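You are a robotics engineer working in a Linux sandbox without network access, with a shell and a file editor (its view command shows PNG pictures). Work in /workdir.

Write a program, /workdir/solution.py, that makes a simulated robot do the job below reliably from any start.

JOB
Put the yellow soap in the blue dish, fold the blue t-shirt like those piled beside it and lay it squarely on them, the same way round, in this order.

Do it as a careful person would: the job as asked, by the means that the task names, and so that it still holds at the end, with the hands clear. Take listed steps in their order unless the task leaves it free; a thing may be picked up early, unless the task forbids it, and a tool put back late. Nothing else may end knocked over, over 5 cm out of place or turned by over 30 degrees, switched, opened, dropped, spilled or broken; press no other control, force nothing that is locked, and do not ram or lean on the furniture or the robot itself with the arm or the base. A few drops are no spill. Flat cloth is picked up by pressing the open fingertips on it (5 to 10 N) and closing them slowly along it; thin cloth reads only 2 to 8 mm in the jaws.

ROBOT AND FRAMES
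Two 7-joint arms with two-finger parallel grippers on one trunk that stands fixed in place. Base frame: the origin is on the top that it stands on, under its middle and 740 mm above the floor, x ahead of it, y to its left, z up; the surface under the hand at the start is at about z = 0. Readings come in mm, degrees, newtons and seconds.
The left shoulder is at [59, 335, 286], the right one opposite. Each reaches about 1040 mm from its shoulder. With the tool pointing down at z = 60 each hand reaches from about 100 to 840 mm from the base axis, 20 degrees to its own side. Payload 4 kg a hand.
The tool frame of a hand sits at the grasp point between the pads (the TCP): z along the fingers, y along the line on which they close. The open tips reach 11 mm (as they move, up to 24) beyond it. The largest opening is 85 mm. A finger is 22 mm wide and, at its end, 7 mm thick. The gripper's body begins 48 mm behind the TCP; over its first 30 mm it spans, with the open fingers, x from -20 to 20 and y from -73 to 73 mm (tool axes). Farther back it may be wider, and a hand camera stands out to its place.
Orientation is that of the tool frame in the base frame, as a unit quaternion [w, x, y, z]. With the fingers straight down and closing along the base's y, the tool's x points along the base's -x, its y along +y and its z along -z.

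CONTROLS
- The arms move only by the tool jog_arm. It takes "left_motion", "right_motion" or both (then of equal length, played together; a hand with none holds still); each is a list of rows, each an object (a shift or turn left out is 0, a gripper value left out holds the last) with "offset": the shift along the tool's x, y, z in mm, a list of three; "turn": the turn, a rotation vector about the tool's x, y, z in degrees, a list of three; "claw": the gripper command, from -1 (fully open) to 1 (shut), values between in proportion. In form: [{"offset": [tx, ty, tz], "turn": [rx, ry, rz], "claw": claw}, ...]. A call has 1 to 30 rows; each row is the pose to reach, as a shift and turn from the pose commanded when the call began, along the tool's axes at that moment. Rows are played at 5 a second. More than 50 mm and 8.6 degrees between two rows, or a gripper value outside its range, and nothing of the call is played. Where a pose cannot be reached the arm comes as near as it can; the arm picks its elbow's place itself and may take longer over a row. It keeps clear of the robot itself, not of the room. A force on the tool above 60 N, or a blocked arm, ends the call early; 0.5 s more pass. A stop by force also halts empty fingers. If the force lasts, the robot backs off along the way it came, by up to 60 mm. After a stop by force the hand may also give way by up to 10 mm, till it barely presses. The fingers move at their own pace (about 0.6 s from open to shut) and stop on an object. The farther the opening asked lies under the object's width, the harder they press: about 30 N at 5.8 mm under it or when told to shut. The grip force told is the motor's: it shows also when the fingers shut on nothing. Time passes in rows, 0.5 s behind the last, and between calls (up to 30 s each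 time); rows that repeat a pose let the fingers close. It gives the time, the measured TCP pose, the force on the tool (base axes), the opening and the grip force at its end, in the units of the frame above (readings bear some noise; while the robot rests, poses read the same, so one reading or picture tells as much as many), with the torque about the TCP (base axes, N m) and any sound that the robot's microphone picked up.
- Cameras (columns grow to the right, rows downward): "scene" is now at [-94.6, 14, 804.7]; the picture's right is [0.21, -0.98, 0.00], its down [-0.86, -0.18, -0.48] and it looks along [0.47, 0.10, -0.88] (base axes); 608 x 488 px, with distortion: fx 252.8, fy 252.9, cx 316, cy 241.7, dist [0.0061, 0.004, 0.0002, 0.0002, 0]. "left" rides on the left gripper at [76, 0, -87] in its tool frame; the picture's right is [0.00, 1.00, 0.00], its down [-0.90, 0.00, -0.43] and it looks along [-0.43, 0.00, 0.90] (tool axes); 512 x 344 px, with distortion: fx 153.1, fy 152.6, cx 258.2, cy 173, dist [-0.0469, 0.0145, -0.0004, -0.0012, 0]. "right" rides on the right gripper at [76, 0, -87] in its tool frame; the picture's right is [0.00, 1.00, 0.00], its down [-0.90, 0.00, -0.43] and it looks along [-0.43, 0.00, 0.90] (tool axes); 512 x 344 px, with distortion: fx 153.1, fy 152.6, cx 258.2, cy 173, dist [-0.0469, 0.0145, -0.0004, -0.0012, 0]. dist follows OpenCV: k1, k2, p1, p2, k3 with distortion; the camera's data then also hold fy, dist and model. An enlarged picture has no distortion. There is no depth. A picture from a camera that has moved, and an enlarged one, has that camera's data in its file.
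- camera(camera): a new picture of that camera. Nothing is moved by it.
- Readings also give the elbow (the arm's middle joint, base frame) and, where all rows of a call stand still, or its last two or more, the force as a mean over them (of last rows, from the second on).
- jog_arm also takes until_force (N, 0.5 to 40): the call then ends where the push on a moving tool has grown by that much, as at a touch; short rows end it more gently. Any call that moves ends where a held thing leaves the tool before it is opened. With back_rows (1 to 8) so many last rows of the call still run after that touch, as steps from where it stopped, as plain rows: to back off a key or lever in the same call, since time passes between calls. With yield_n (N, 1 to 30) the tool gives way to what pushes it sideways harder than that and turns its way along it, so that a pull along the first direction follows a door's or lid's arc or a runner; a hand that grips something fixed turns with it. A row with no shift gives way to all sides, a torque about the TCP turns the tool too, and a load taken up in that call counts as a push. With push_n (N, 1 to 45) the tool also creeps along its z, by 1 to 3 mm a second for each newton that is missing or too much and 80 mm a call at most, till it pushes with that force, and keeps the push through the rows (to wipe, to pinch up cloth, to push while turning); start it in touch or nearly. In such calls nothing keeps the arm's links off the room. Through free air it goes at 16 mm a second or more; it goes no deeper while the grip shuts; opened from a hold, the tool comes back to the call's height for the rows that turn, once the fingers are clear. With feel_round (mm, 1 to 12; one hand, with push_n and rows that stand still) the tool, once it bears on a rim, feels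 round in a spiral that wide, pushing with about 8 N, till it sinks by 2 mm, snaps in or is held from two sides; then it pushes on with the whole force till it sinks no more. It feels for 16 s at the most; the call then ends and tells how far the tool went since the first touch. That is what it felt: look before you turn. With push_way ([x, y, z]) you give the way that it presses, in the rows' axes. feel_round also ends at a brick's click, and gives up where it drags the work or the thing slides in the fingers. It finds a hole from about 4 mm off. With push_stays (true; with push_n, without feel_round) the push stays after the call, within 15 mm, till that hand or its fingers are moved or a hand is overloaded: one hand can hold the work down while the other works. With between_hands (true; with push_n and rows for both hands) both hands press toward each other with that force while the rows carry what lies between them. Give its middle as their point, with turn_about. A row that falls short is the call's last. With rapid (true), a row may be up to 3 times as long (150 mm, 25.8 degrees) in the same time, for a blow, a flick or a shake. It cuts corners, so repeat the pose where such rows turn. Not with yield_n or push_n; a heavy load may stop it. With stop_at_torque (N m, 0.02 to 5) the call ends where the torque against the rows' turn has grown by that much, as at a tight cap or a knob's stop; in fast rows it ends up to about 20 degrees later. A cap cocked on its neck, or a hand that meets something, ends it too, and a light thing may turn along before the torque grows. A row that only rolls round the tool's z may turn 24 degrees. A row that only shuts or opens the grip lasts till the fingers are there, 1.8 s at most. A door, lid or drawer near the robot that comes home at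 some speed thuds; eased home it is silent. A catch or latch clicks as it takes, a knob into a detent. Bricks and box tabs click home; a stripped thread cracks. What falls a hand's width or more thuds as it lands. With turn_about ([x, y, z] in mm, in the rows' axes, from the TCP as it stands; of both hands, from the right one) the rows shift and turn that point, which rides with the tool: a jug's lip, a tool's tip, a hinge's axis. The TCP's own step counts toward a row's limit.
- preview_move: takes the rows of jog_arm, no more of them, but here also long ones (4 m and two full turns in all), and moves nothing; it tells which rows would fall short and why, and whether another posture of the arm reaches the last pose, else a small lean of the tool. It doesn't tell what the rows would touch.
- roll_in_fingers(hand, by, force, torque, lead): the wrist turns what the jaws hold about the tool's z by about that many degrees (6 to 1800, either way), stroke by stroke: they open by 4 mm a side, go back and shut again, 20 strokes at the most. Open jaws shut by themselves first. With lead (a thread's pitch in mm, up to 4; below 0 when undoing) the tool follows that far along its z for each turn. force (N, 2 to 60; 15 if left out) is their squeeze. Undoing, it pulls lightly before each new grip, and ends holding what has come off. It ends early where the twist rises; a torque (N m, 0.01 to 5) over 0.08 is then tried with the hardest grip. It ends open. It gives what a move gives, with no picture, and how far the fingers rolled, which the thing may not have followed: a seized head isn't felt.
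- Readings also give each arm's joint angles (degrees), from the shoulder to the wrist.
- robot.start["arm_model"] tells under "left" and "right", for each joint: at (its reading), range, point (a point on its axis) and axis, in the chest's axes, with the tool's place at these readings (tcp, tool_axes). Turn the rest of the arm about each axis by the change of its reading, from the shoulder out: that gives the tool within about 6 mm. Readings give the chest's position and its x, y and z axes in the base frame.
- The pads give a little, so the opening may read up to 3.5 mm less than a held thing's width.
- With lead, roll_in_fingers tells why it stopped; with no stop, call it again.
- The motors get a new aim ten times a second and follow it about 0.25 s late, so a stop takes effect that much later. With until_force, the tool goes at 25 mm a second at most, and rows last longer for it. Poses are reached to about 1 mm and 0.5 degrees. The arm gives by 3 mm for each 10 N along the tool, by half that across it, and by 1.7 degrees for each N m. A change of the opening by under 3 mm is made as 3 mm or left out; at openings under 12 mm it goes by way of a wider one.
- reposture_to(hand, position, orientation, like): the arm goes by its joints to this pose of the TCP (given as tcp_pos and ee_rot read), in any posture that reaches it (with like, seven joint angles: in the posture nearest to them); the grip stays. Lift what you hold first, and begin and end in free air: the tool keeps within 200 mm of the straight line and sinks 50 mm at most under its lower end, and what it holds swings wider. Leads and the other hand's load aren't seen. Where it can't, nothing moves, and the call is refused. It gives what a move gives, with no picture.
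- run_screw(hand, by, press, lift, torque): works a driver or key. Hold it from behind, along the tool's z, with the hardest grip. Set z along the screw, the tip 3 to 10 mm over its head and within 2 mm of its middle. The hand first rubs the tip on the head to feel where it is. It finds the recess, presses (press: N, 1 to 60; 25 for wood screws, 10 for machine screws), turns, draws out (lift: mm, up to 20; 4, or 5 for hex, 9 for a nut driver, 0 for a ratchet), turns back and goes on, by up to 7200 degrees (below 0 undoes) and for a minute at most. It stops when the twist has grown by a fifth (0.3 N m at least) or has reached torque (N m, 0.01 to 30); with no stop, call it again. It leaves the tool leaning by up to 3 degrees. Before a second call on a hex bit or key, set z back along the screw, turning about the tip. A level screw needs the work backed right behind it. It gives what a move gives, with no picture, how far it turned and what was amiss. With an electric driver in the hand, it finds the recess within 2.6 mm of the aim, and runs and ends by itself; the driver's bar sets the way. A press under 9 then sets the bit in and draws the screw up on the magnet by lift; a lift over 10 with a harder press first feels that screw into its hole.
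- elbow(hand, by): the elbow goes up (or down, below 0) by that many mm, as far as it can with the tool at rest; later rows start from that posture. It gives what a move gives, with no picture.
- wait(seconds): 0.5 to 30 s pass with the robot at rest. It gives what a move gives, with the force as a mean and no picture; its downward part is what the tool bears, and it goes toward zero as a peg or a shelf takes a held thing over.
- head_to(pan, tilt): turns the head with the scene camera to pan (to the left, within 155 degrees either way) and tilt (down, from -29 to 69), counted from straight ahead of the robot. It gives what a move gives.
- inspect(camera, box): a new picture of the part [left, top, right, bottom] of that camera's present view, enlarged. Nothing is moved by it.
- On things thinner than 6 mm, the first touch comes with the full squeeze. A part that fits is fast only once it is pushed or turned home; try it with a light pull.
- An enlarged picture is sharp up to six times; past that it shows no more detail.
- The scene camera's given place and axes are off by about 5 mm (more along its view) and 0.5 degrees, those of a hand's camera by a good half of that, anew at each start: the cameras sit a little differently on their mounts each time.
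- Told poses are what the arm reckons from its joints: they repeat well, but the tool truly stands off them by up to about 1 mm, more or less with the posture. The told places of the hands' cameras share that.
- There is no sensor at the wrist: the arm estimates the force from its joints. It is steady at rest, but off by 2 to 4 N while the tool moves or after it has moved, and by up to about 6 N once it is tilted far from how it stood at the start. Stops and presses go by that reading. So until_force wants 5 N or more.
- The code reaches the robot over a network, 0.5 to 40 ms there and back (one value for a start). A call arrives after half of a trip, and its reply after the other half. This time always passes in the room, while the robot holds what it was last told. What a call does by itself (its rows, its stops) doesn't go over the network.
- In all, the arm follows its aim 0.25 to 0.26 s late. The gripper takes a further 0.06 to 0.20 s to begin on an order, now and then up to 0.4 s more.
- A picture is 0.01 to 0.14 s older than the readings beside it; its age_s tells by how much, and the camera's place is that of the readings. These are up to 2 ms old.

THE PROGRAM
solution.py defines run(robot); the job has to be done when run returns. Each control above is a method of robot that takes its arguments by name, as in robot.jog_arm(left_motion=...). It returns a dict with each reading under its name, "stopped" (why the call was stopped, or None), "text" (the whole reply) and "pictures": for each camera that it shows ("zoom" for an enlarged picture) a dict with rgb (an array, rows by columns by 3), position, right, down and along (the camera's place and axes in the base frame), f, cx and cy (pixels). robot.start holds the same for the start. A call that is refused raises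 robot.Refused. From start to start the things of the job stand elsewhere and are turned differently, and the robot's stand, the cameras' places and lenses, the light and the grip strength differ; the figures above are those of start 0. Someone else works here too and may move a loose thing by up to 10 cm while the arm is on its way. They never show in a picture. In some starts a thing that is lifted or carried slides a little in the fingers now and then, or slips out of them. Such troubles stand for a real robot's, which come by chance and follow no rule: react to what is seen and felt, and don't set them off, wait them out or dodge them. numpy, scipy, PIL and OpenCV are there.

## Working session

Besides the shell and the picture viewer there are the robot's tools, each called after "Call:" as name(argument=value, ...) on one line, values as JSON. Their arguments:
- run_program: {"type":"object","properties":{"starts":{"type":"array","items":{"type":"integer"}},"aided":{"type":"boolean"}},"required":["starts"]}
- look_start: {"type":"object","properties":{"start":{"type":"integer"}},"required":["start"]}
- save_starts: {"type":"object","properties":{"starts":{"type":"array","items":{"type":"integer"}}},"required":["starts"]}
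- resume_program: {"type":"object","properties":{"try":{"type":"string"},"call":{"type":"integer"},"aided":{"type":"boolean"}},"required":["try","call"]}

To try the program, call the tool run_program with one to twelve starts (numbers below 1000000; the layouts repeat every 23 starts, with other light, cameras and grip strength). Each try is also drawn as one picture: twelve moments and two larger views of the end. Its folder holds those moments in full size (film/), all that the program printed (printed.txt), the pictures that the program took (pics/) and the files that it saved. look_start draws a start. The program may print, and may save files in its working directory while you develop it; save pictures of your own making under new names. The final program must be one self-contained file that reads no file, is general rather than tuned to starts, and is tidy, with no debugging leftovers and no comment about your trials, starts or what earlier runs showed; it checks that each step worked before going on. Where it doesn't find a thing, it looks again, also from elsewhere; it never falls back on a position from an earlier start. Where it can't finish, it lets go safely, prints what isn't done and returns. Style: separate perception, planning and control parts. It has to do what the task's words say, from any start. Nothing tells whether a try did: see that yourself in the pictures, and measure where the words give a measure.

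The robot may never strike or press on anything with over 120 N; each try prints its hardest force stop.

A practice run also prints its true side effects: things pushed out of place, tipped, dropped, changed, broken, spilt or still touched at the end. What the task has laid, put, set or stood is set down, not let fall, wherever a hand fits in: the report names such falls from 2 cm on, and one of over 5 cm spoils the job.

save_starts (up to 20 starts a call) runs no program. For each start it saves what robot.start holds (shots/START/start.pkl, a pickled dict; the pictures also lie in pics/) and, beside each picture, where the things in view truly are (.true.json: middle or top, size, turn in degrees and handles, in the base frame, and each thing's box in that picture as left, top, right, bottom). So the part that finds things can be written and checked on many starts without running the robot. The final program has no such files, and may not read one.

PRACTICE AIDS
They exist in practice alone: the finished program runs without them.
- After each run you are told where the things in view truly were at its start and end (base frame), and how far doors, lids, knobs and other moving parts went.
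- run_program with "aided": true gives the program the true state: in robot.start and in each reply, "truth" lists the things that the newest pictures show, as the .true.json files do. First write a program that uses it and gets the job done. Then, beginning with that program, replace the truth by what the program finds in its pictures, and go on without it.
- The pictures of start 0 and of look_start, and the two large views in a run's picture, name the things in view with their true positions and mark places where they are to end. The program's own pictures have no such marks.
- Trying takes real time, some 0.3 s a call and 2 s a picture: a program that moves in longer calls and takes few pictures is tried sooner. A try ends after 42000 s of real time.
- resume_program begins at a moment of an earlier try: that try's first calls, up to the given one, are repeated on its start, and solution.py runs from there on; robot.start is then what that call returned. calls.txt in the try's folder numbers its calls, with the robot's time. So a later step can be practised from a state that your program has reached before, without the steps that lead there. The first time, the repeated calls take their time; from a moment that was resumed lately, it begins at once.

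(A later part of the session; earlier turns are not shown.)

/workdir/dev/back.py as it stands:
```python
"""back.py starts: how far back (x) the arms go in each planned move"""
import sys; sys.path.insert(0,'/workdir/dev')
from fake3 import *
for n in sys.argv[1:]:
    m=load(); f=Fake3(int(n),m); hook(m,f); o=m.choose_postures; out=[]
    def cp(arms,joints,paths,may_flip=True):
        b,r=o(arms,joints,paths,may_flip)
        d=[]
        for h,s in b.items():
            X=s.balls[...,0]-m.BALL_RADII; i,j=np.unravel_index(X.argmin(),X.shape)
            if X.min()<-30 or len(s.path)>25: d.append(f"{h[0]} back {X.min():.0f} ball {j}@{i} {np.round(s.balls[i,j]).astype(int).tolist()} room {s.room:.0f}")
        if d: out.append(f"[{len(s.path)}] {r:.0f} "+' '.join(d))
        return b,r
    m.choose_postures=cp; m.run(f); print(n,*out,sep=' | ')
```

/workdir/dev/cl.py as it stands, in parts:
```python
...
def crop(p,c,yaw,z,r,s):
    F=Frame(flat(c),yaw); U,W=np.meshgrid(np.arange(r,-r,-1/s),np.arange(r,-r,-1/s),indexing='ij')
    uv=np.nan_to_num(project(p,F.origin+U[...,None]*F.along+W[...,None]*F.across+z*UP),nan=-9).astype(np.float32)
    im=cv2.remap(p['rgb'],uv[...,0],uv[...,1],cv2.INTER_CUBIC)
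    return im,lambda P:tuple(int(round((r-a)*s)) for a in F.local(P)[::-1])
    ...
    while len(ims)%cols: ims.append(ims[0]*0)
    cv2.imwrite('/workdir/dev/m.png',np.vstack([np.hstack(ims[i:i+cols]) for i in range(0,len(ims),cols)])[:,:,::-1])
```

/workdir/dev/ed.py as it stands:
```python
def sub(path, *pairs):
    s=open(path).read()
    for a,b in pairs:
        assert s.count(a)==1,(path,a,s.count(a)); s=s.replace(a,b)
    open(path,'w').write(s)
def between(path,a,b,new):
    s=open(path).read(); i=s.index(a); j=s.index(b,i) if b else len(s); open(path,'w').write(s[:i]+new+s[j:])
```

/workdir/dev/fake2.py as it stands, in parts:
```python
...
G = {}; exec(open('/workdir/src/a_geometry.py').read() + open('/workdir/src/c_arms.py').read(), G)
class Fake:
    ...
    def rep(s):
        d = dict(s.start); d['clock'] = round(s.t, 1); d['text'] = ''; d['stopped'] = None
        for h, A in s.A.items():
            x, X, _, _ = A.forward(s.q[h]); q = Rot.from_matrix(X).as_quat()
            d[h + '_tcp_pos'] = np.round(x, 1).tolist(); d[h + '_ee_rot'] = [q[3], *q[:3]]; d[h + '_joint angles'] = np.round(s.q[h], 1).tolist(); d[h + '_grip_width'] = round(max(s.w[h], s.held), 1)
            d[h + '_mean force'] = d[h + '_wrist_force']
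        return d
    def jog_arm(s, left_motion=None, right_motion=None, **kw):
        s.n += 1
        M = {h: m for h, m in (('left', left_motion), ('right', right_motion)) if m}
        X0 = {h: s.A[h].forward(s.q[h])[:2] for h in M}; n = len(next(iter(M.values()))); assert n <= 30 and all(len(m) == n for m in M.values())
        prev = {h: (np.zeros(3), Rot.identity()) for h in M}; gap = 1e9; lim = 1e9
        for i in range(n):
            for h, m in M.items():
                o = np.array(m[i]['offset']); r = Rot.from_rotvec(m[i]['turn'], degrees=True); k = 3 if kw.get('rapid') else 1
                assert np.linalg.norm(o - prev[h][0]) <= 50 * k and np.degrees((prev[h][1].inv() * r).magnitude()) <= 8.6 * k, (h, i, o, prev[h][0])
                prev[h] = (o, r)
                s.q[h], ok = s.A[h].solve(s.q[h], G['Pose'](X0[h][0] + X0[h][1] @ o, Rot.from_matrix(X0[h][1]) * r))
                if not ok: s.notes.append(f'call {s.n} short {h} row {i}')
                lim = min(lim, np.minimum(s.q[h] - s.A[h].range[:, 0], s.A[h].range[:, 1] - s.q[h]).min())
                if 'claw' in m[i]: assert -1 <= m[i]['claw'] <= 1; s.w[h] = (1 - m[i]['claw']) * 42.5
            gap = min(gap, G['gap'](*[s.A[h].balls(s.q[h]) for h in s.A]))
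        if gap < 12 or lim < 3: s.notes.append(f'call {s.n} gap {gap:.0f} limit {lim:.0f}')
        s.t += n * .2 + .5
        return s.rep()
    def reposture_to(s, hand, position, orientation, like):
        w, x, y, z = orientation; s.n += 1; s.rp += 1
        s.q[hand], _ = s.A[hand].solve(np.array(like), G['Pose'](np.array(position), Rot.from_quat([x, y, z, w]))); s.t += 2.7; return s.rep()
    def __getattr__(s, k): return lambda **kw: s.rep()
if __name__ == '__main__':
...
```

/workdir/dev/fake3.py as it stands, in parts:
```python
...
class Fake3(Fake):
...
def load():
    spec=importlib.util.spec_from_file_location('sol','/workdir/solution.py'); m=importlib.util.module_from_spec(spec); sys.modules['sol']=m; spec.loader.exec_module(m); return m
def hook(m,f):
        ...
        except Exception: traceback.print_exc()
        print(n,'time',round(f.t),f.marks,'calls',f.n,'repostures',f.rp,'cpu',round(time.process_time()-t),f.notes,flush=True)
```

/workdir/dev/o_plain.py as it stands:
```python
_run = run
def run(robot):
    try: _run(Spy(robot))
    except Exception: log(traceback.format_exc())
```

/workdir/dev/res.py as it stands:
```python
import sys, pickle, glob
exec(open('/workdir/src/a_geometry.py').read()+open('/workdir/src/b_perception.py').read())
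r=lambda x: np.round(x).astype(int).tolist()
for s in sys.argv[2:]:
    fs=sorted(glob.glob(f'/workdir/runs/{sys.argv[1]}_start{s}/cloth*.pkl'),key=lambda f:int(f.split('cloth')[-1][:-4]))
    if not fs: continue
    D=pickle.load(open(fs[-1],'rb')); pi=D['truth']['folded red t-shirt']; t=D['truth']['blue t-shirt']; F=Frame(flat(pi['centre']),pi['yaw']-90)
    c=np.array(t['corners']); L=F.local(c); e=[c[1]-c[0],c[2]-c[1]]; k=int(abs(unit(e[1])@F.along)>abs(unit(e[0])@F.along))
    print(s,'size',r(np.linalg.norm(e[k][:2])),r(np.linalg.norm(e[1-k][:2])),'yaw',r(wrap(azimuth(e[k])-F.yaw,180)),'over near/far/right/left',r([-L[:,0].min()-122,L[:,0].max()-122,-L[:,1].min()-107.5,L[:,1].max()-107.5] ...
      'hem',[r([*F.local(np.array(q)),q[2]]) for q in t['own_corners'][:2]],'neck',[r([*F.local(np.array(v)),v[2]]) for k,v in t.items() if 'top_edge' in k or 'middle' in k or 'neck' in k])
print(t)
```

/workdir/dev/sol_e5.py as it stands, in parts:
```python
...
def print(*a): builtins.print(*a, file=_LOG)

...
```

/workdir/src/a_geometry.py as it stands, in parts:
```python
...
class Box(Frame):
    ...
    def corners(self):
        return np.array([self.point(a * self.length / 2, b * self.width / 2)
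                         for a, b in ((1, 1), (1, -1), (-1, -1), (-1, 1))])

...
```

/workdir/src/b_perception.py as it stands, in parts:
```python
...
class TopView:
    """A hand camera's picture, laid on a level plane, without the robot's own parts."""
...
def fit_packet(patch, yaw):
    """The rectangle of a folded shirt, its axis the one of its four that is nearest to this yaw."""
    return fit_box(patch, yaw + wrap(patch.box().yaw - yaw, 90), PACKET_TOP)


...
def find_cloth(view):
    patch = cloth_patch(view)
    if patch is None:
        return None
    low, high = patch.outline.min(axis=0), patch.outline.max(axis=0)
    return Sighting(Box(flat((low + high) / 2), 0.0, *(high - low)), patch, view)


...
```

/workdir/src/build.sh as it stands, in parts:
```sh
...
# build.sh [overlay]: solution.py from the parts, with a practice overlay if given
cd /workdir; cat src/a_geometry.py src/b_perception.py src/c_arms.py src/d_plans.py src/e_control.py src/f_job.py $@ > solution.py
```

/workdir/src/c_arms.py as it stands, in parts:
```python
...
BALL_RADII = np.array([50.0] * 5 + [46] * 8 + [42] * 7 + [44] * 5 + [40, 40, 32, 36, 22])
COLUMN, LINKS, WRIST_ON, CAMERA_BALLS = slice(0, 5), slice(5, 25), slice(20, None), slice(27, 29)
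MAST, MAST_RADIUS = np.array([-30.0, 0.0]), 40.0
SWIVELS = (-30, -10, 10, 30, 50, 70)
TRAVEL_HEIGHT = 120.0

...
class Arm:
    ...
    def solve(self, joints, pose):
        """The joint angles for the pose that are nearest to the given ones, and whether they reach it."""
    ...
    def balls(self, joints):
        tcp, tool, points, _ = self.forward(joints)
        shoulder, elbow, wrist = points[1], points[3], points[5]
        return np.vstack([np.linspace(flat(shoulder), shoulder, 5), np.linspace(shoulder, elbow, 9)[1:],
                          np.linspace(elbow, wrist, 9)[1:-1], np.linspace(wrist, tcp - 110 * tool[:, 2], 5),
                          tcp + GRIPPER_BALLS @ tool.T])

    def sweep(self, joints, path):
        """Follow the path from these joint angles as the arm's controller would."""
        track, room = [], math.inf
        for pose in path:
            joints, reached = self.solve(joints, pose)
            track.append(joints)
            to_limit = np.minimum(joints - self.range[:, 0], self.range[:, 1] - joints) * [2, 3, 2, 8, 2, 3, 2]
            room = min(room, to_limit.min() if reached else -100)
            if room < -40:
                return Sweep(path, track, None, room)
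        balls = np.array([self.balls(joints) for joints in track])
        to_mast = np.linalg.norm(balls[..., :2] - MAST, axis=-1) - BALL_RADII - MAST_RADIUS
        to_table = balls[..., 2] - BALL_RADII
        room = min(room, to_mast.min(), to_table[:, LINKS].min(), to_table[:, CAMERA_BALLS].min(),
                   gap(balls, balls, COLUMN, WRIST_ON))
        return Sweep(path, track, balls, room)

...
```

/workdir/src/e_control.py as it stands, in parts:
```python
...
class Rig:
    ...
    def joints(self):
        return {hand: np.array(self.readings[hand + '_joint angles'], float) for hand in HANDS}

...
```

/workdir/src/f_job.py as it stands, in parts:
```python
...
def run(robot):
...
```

View /workdir/shots/14/pics/000_scene.png

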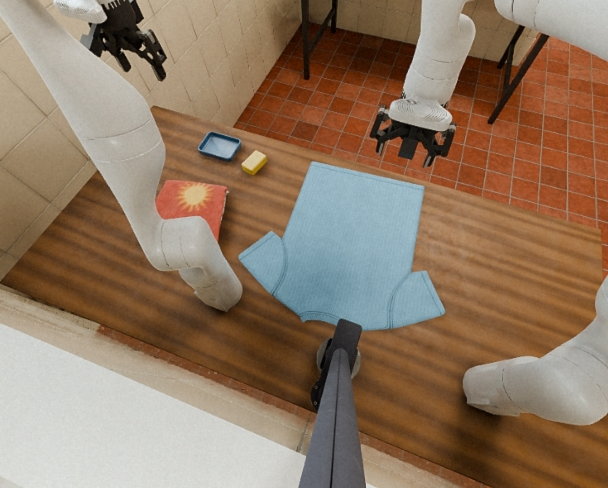

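```bash
cd /workdir; python - <<'EOF'
import json,numpy as np,sys
sys.path.insert(0,'/workdir/dev')
c=json.load(open('/workdir/shots/14/pics/000_scene.json'))
def ray(u,v): return np.array(c['along'])+np.array(c['right'])*(u-c['cx'])/c['f']+np.array(c['down'])*(v-c['cy'])/c['f']
for uv in [(100,326),(200,368),(300,412),(450,478),(2,283)]:
    r=ray(*uv); P=np.array(c['position']); print(uv,'z=0',np.round(P-r*P[2]/r[2]),'z=-740',np.round(P-r*(P[2]+740)/r[2]))
for uv in [(100,335),(200,380),(300,425)]:
    r=ray(*uv); P=np.array(c['position']); print(uv,'floor',np.round(P-r*(P[2]+740)/r[2]))
from fake3 import *
import os; os.chdir('/tmp/f')
m=load(); f=Fake3(14,m); hook(m,f); o=m.choose_postures
def cp(arms,joints,paths,may_flip=True):
    b,r=o(arms,joints,paths,may_flip)
    if len(paths['left'])>25:
        s=b['left']
        for i in range(6,len(s.path)): print(i,np.round(s.path[i].position),np.round(s.balls[i,12]),np.round(s.joints[i]))
    return b,r
m.choose_postures=cp; m.run(f)
EOF
```

```text
(100, 326) z=0 [-136.  588.    0.] z=-740 [-170. 1109. -740.]
(200, 368) z=0 [-137.  302.    0.] z=-740 [-170.  561. -740.]
(300, 412) z=0 [-141.   45.    0.] z=-740 [-178.   67. -740.]
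(450, 478) z=0 [-146. -291.    0.] z=-740 [-188. -580. -740.]
(2, 283) z=0 [-132.  905.    0.] z=-740 [-161. 1720. -740.]
(100, 335) floor [-205. 1083. -740.]
(200, 380) floor [-215.  536. -740.]
(300, 425) floor [-223.   49. -740.]
6 [422. 177. 309.] [220. 414. 666.] [-24.  26. -71.  91.  25.  81.  42.]
7 [300. 407. 309.] [  1. 491. 671.] [-105.   25. -114.  111.   23.   80.   68.]
8 [228. 603. 309.] [-84. 572. 599.] [-118.   43. -108.  102.   40.   93.   82.]
9 [ 84. 565. 309.] [-216.  496.  557.] [-146.   51. -128.  113.   38.  101.   89.]
10 [ 84. 565. 309.] [-216.  496.  557.] [-146.   51. -128.  113.   38.  101.   89.]
11 [ 84. 565. 309.] [-216.  496.  557.] [-146.   51. -128.  113.   38.  101.   89.]
12 [ 84. 565. 309.] [-216.  496.  557.] [-146.   51. -128.  113.   38.  101.   89.]
13 [ 84. 565. 309.] [-216.  496.  557.] [-146.   51. -128.  113.   38.  101.   89.]
14 [ 84. 565. 309.] [-216.  496.  557.] [-146.   51. -128.  113.   38.  101.   89.]
15 [ 84. 565. 309.] [-216.  496.  557.] [-146.   51. -128.  113.   38.  101.   89.]
16 [ 84. 565. 289.] [-220.  501.  550.] [-146.   52. -126.  116.   40.   98.   88.]
17 [120. 574. 266.] [-170.  534.  574.] [-136.   48. -116.  116.   41.   93.   84.]
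18 [157. 584. 234.] [-101.  573.  590.] [-121.   45. -101.  115.   43.   90.   81.]
19 [193. 594. 200.] [-39. 612. 583.] [-107.   46.  -89.  112.   45.   87.   77.]
20 [229. 604. 162.] [ 35. 651. 558.] [-93.  51. -77. 107.  47.  89.  73.]
21 [265. 613. 122.] [ 95. 678. 521.] [-83.  57. -70. 101.  50.  90.  71.]
22 [301. 623.  80.] [163. 693. 472.] [-73.  64. -63.  90.  52.  94.  71.]
23 [301. 623.  80.] [163. 693. 472.] [-73.  64. -63.  90.  52.  94.  71.]
24 [301. 623.  80.] [163. 693. 472.] [-73.  64. -63.  90.  52.  94.  71.]
25 [313. 626.  80.] [173. 692. 468.] [-71.  65. -63.  88.  52.  95.  72.]
26 [313. 626. 100.] [169. 687. 480.] [-72.  63. -64.  87.  51.  97.  73.]
27 [313. 626. 165.] [158. 669. 515.] [-72.  58. -67.  84.  46. 103.  75.]
```

```bash
cd /workdir; python - <<'EOF'
import sys; sys.path.insert(0,'dev')
from ed import *
sub('src/c_arms.py',
("SWIVELS = (-30, -10, 10, 30, 50, 70)\n","BACK_LIMIT = -150.0\nSWIVELS = (-70, -50, -30, -10, 10, 30, 50, 70)\n"),
("""        to_table = balls[..., 2] - BALL_RADII
        room = min(room, to_mast.min(), to_table[:, LINKS].min(), to_table[:, CAMERA_BALLS].min(),
""","""        to_table, to_back = balls[..., 2] - BALL_RADII, balls[..., 0] - BALL_RADII - BACK_LIMIT
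        room = min(room, to_mast.min(), to_back.min(), to_table[:, LINKS].min(), to_table[:, CAMERA_BALLS].min(),
"""))
sub('dev/fake2.py',
("""            gap = min(gap, G['gap'](*[s.A[h].balls(s.q[h]) for h in s.A]))
""","""            gap = min(gap, G['gap'](*[s.A[h].balls(s.q[h]) for h in s.A])); s.track()
"""),
("""        s.q[hand], _ = s.A[hand].solve(np.array(like), G['Pose'](np.array(position), Rot.from_quat([x, y, z, w]))); s.t += 2.7; return s.rep()
""","""        q0 = s.q[hand]; q1, _ = s.A[hand].solve(np.array(like), G['Pose'](np.array(position), Rot.from_quat([x, y, z, w]))); s.t += 2.7
        for q in np.linspace(q0, q1, 10): s.q[hand] = q; s.track()
        return s.rep()
    back = (0, 0); wide = (0, 0); low = (999, 0)
    def track(s):
        B = np.array([s.A[h].balls(s.q[h]) for h in s.A]); R = G['BALL_RADII']
        s.back = min(s.back, (round((B[..., 0] - R).min()), s.n)); s.wide = max(s.wide, (round((B[..., 1] + R).max()), s.n)); s.low = min(s.low, (round((B[..., 2] - R)[:, 5:22].min()), s.n))
"""))
sub('dev/fake3.py',("'cpu',round(time.process_time()-t),f.notes","'cpu',round(time.process_time()-t),'back',f.back,'wide',f.wide,'low',f.low,f.notes"))
EOF
src/build.sh dev/log.py dev/o_plain.py; cd /tmp/f; python /workdir/dev/fake3.py $(seq 0 19) 2>&1 | cut -c1-250 | sed -E "s/ time .* cpu / /";  python /workdir/dev/back.py 4 10 12 13 14 15 19 2>&1 | grep -v "^Not"
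```

```text
0 6 back (-181, 6) wide (727, 85) low (219, 81) ['call 29 gap 192 limit -1', 'call 31 gap 192 limit 1', 'call 41 gap 266 limit 1', 'call 60 gap 16 limit 2']
1 6 back (-146, 6) wide (756, 85) low (219, 81) ['call 29 gap 192 limit -1', 'call 31 gap 192 limit 1', 'call 41 gap 266 limit 1', 'call 60 gap 16 limit 2']
2 6 back (-112, 6) wide (750, 79) low (219, 76) ['call 28 gap 187 limit -1', 'call 30 gap 187 limit 1', 'call 38 gap 266 limit 1', 'call 56 gap 16 limit 2']
3 6 back (-115, 6) wide (752, 80) low (219, 77) ['call 28 gap 188 limit -1', 'call 30 gap 188 limit 1', 'call 38 gap 266 limit 1', 'call 57 gap 16 limit 2', 'call 79 gap -68 limit 9', 'call
4 6 back (-148, 6) wide (737, 81) low (219, 78) ['call 28 gap 188 limit -1', 'call 30 gap 188 limit 1', 'call 38 gap 266 limit 1', 'call 57 gap 15 limit 2']
5 6 back (-130, 6) wide (812, 85) low (211, 85) ['call 29 gap 192 limit -1', 'call 31 gap 192 limit 1', 'call 41 gap 266 limit 1', 'call 60 gap 15 limit 2']
6 6 back (-43, 1) wide (724, 81) low (219, 78) ['call 28 gap 187 limit -1', 'call 30 gap 187 limit 1', 'call 38 gap 266 limit 1', 'call 57 gap 15 limit 2']
7 6 back (-133, 7) wide (696, 41) low (219, 82) ['call 54 gap 281 limit 2', 'call 63 gap 78 limit 3']
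8 6 back (-121, 6) wide (724, 82) low (219, 78) ['call 28 gap 188 limit -1', 'call 30 gap 188 limit 1', 'call 38 gap 266 limit 1', 'call 57 gap 15 limit 2']
9 6 back (-138, 6) wide (705, 81) low (219, 78) ['call 28 gap 188 limit -1', 'call 30 gap 188 limit 1', 'call 38 gap 266 limit 1', 'call 57 gap 16 limit 2']
10 6 back (-170, 6) wide (719, 89) low (219, 81) ['call 29 gap 192 limit -1', 'call 31 gap 192 limit 1', 'call 41 gap 266 limit 1', 'call 60 gap 15 limit 2']
11 6 back (-38, 1) wide (729, 86) low (219, 78) ['call 28 gap 187 limit -1', 'call 30 gap 187 limit 1', 'call 38 gap 266 limit 1', 'call 57 gap 15 limit 2']
12 6 back (-135, 6) wide (761, 81) low (219, 78) ['call 28 gap 188 limit -1', 'call 30 gap 188 limit 1', 'call 38 gap 266 limit 1', 'call 57 gap 16 limit 2', 'call 80 gap -37 limit 17', 'ca
13 6 back (-57, 76) wide (784, 80) low (219, 77) ['call 27 gap 188 limit -1', 'call 29 gap 188 limit 1', 'call 37 gap 266 limit 1', 'call 56 gap 16 limit 2', 'call 79 gap -48 limit 17', 'ca
14 6 back (-164, 6) wide (752, 85) low (219, 81) ['call 29 gap 193 limit -1', 'call 31 gap 193 limit 1', 'call 41 gap 266 limit 1', 'call 60 gap 15 limit 2']
15 6 back (-103, 6) wide (776, 78) low (219, 75) ['call 27 gap 188 limit -1', 'call 29 gap 188 limit 1', 'call 37 gap 266 limit 1', 'call 55 gap 16 limit 2']
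16 6 back (-158, 6) wide (714, 84) low (219, 81) ['call 29 gap 192 limit -1', 'call 31 gap 192 limit 1', 'call 41 gap 266 limit 1', 'call 60 gap 16 limit 2']
17 6 back (-48, 86) wide (786, 82) low (219, 78) ['call 28 gap 188 limit -1', 'call 30 gap 187 limit 1', 'call 38 gap 266 limit 1', 'call 57 gap 15 limit 2']
18 5 back (-140, 6) wide (719, 82) low (219, 78) ['call 28 gap 188 limit -1', 'call 30 gap 188 limit 1', 'call 38 gap 266 limit 1', 'call 57 gap 15 limit 2']
19 6 back (-129, 6) wide (741, 84) low (219, 80) ['call 30 gap 188 limit -1', 'call 32 gap 188 limit 1', 'call 40 gap 266 limit 1', 'call 59 gap 15 limit 2']
4 | [1] 65 l back -50 ball 12@0 [-4, 425, 691] room 65 | [29] 40 l back -18 ball 12@7 [28, 311, 705] room 53 r back 11 ball 0@2 [61, -335, 0] room 86
10 | [1] 65 l back -50 ball 12@0 [-4, 425, 691] room 65 | [29] 34 l back -22 ball 12@7 [24, 307, 705] room 53 r back 11 ball 0@2 [61, -335, 0] room 87
12 | [1] 65 l back -50 ball 12@0 [-4, 424, 691] room 65 | [29] 41 l back -55 ball 12@16 [-9, 413, 693] room 41 r back 11 ball 0@2 [61, -335, 0] room 65
13 | [29] 41 l back -59 ball 12@16 [-13, 458, 680] room 42 r back 11 ball 0@2 [61, -335, 0] room 64
14 | [1] 65 l back -50 ball 12@0 [-4, 425, 691] room 65 | [29] 32 l back -30 ball 12@7 [16, 302, 703] room 53 r back 11 ball 0@2 [61, -335, 0] room 41
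15 | [1] 65 l back -50 ball 12@0 [-4, 424, 691] room 65 | [1] 58 l back -92 ball 12@0 [-46, 415, 684] room 58 | [1] 58 l back -92 ball 12@0 [-46, 415, 684] room 58 | [29] 43 l back -7 ball 12@16 [39, 411, 699] room 44 r back 11 ball 0@2 [61, -335, 0] room 70
19 | [1] 65 l back -50 ball 12@0 [-4, 425, 691] room 65 | [29] 34 l back -30 ball 12@7 [16, 301, 704] room 46 r back 11 ball 0@2 [61, -335, 0] room 48
```

```bash
cd /tmp/f; python /workdir/dev/fake3.py 3 | cut -c200-; tail -22 log.txt | cut -c1-150; python - <<'EOF'
import pickle
s=pickle.load(open('/workdir/shots/3/start.pkl','rb')); print(s['arm_model']['left']['range'])
EOF
```

```text
7 gap 16 limit 2', 'call 79 gap -68 limit 9', 'call 80 gap -69 limit 29']
80 rep t=203.7 real=4 R[392, 100, 305] F[0, 0, 0] w=85.0 g=0.0 
SEEN blue t-shirt [442, 100] [0, 240, 224] truth {'centre': [301, 69, 2], 'corners': [[155, 334, 3], [193, -213, 3], [573, -94, 3], [547, 269, 2]], 't
82 jog t=208.0 real=5 R[392, -431, 233] F[0, 0, 0] w=85.0 g=0.0 
83 rep t=210.7 real=5 R[392, -431, 233] F[0, 0, 0] w=85.0 g=0.0 
84 jog t=213.2 real=5 L[232, 501, 294] F[0, 0, 0] w=85.0 g=0.1 
85 rep t=215.9 real=5 L[232, 501, 294] F[0, 0, 0] w=85.0 g=0.1 
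SEEN pile [264, 533] [-22, 239, 215] truth {'centre': [265, 534, 31], 'size': [215, 244, 21], 'yaw': 68, 'tilt': 0, 'foot_top_z': [21, 41], 'box': [43
87 jog t=220.2 real=6 R[332, 14, 134] F[0, 0, 0] w=54.0 g=0.0 
88 rep t=222.9 real=6 R[332, 14, 134] F[0, 0, 0] w=54.0 g=0.0 
89 jog t=227.6 real=6 L[332, 177, 131] F[0, 0, 0] w=54.0 g=0.1 
90 jog t=229.1 real=6 L[332, 177, 31] F[0, 0, 0] w=54.0 g=0.1 R[332, 14, 34] F[0, 0, 0] w=54.0 g=0.0 
91 jog t=232.6 real=6 L[357, 177, 31] F[0, 0, 0] w=4 g=0.1 R[357, 14, 34] F[0, 0, 0] w=4 g=0.0 push_n 
92 jog t=237.9 real=6 L[321, 593, 309] F[0, 0, 0] w=4 g=0.1 R[259, 439, 305] F[0, 0, 0] w=4 g=0.0 
93 jog t=243.2 real=6 L[391, 565, 80] F[0, 0, 0] w=4 g=0.1 R[328, 412, 83] F[0, 0, 0] w=4 g=0.0 
94 jog t=245.5 real=6 L[423, 552, 165] F[0, 0, 0] w=40.0 g=0.1 R[360, 399, 168] F[0, 0, 0] w=40.0 g=0.0 
95 jog t=247.8 real=6 L[232, 501, 296] F[0, 0, 0] w=85.0 g=0.1 
96 jog t=251.5 real=6 R[567, 16, 194] F[0, 0, 0] w=85.0 g=0.0 
97 jog t=255.2 real=6 R[392, -431, 233] F[0, 0, 0] w=85.0 g=0.0 
98 rep t=257.9 real=6 R[392, -431, 233] F[0, 0, 0] w=85.0 g=0.0 
SEEN blue t-shirt [265, 531] [0, 290, 284] truth {'centre': [301, 69, 2], 'corners': [[155, 334, 3], [193, -213, 3], [573, -94, 3], [547, 269, 2]], 't
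100 jog t=260.4 real=6 L[392, 431, 233] F[0, 0, 0] w=85.0 g=0.1 
101 rep t=263.1 real=6 L[392, 431, 233] F[0, 0, 0] w=85.0 g=0.1 
[[-175.0, 175.0], [-126.0, 126.0], [-175.0, 175.0], [2.0, 145.0], [-175.0, 175.0], [-117.0, 117.0], [-175.0, 175.0]]
```

```bash
cd /workdir; python dev/res.py 017 4 5 7 10 12 13 15 16 17 18 | head -10 | cut -c1-190; cat > dev/pk.py <<'EOF'
"""pk.py RUN k starts: sighting k with the fitted packet and the true corners"""
import sys; sys.path.insert(0,'/workdir/dev')
from cl import *
ims=[]; size,r=300,170
for s in sys.argv[3:]:
    fs=sorted(glob.glob(f'/workdir/runs/{sys.argv[1]}_start{s}/cloth*.pkl'),key=lambda f:int(f.split('cloth')[-1][:-4]))
    for k in map(int,sys.argv[2].split(',')):
        D=pickle.load(open(fs[k-1 if k>0 else k],'rb')); S=find_cloth(TopView(D['picture'],D['balls'],D['height'])); b=fit_packet(S.patch,0)
        im,px=crop(D['picture'],b.origin,b.yaw,D['height'],r,size/2/r); im=cv2.resize(im,(size,size))
        g=im.astype(np.float32); m=np.percentile(g[size//3:2*size//3,size//3:2*size//3,1],70); im=np.clip(255*(g/m*0.8)**2,0,255).astype(np.uint8)
        for q in b.corners(): cv2.drawMarker(im,px(q),(0,255,0),cv2.MARKER_CROSS,9)
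        t=D['truth']['blue t-shirt']
        for q in t['own_corners']: cv2.circle(im,px(np.array(q)),3,(255,0,0),-1)
        cv2.circle(im,px(np.array(t['neck'])),3,(255,255,0),-1)
        cv2.putText(im,f"{s}:{k} {b.length:.0f}x{b.width:.0f} y{b.yaw:.0f} z{t.get('top_z','')}",(2,12),0,.45,(255,255,0)); ims.append(im)
while len(ims)%4: ims.append(ims[0]*0)
cv2.imwrite('/workdir/dev/m.png',np.vstack([np.hstack(ims[i:i+4]) for i in range(0,len(ims),4)])[:,:,::-1])
EOF
python dev/pk.py 017 5 4 5 7 10 12 13 14 15 16 17 18 19
```

```text
4 size 220 197 yaw 5 over near/far/right/left [-19, 6, 5, 5] top 80.0 hem [[-99, -66, 49], [-69, 77, 44]] neck [[-112, -2, 43]]
5 size 225 200 yaw 0 over near/far/right/left [-14, -4, -8, -7] top 84.0 hem [[-87, -98, 51], [-74, 72, 46]] neck [[-116, -4, 43]]
7 size 216 197 yaw -3 over near/far/right/left [-12, 2, -9, 8] top 80.0 hem [[-77, -86, 43], [-76, 68, 45]] neck [[-119, 23, 43]]
10 size 226 190 yaw 1 over near/far/right/left [-3, 4, -13, 12] top 81.0 hem [[-62, -117, 31], [-65, 82, 45]] neck [[-126, 20, 39]]
12 size 215 191 yaw 0 over near/far/right/left [-4, -10, -4, 3] top 79.0 hem [[-108, -58, 54], [-75, 94, 52]] neck [[-124, 8, 40]]
13 size 199 200 yaw 5 over near/far/right/left [-17, 1, 16, 8] top 73.0 hem [[-107, -115, 25], [-100, 65, 47]] neck [[-118, 22, 43]]
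15 size 217 181 yaw -1 over near/far/right/left [-17, -10, -9, -3] top 83.0 hem [[-96, -76, 47], [-95, 57, 46]] neck [[-115, 10, 43]]
16 size 214 197 yaw 1 over near/far/right/left [-10, -5, 4, -2] top 81.0 hem [[-105, -78, 45], [-83, 48, 51]] neck [[-121, -6, 39]]
17 size 221 200 yaw 5 over near/far/right/left [-20, 4, -1, -14] top 80.0 hem [[-97, -61, 48], [-73, 71, 48]] neck [[-107, -12, 43]]
18 size 216 210 yaw 1 over near/far/right/left [-17, -5, -1, -4] top 80.0 hem [[-108, -96, 46], [-97, 72, 50]] neck [[-113, 10, 43]]
```

View /workdir/dev/m.png

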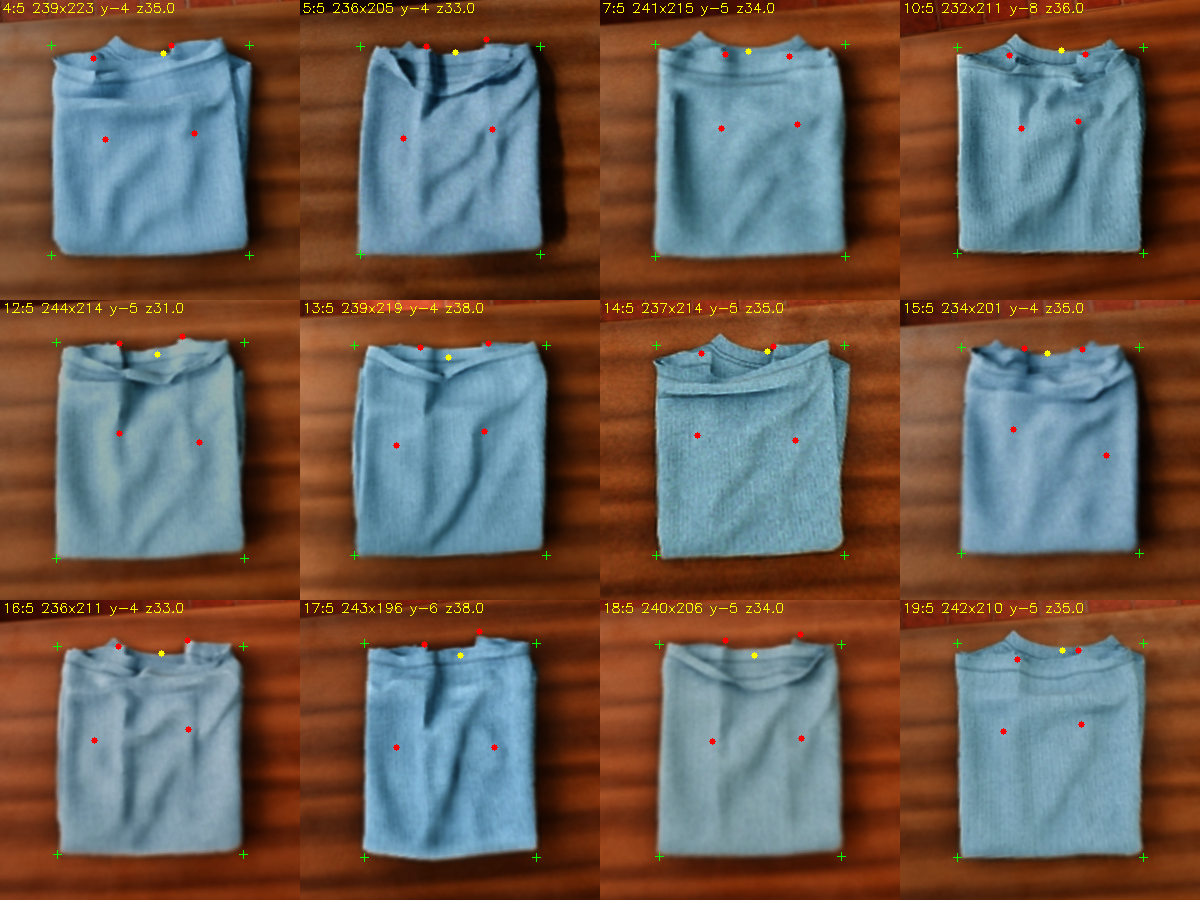

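```bash
cd /workdir; python - <<'EOF'
import cv2,numpy as np
ims=[]
for s in (10,13,5,18,7,4,12,17):
    im=cv2.imread(f'runs/017_start{s}/v_l00.png'); im=cv2.resize(im,(380,380)); cv2.putText(im,str(s),(4,16),0,.6,(0,255,255),2); ims.append(im)
cv2.imwrite('dev/m.png',np.vstack([np.hstack(ims[:4]),np.hstack(ims[4:])]))
EOF
```

```text
(no output)
```

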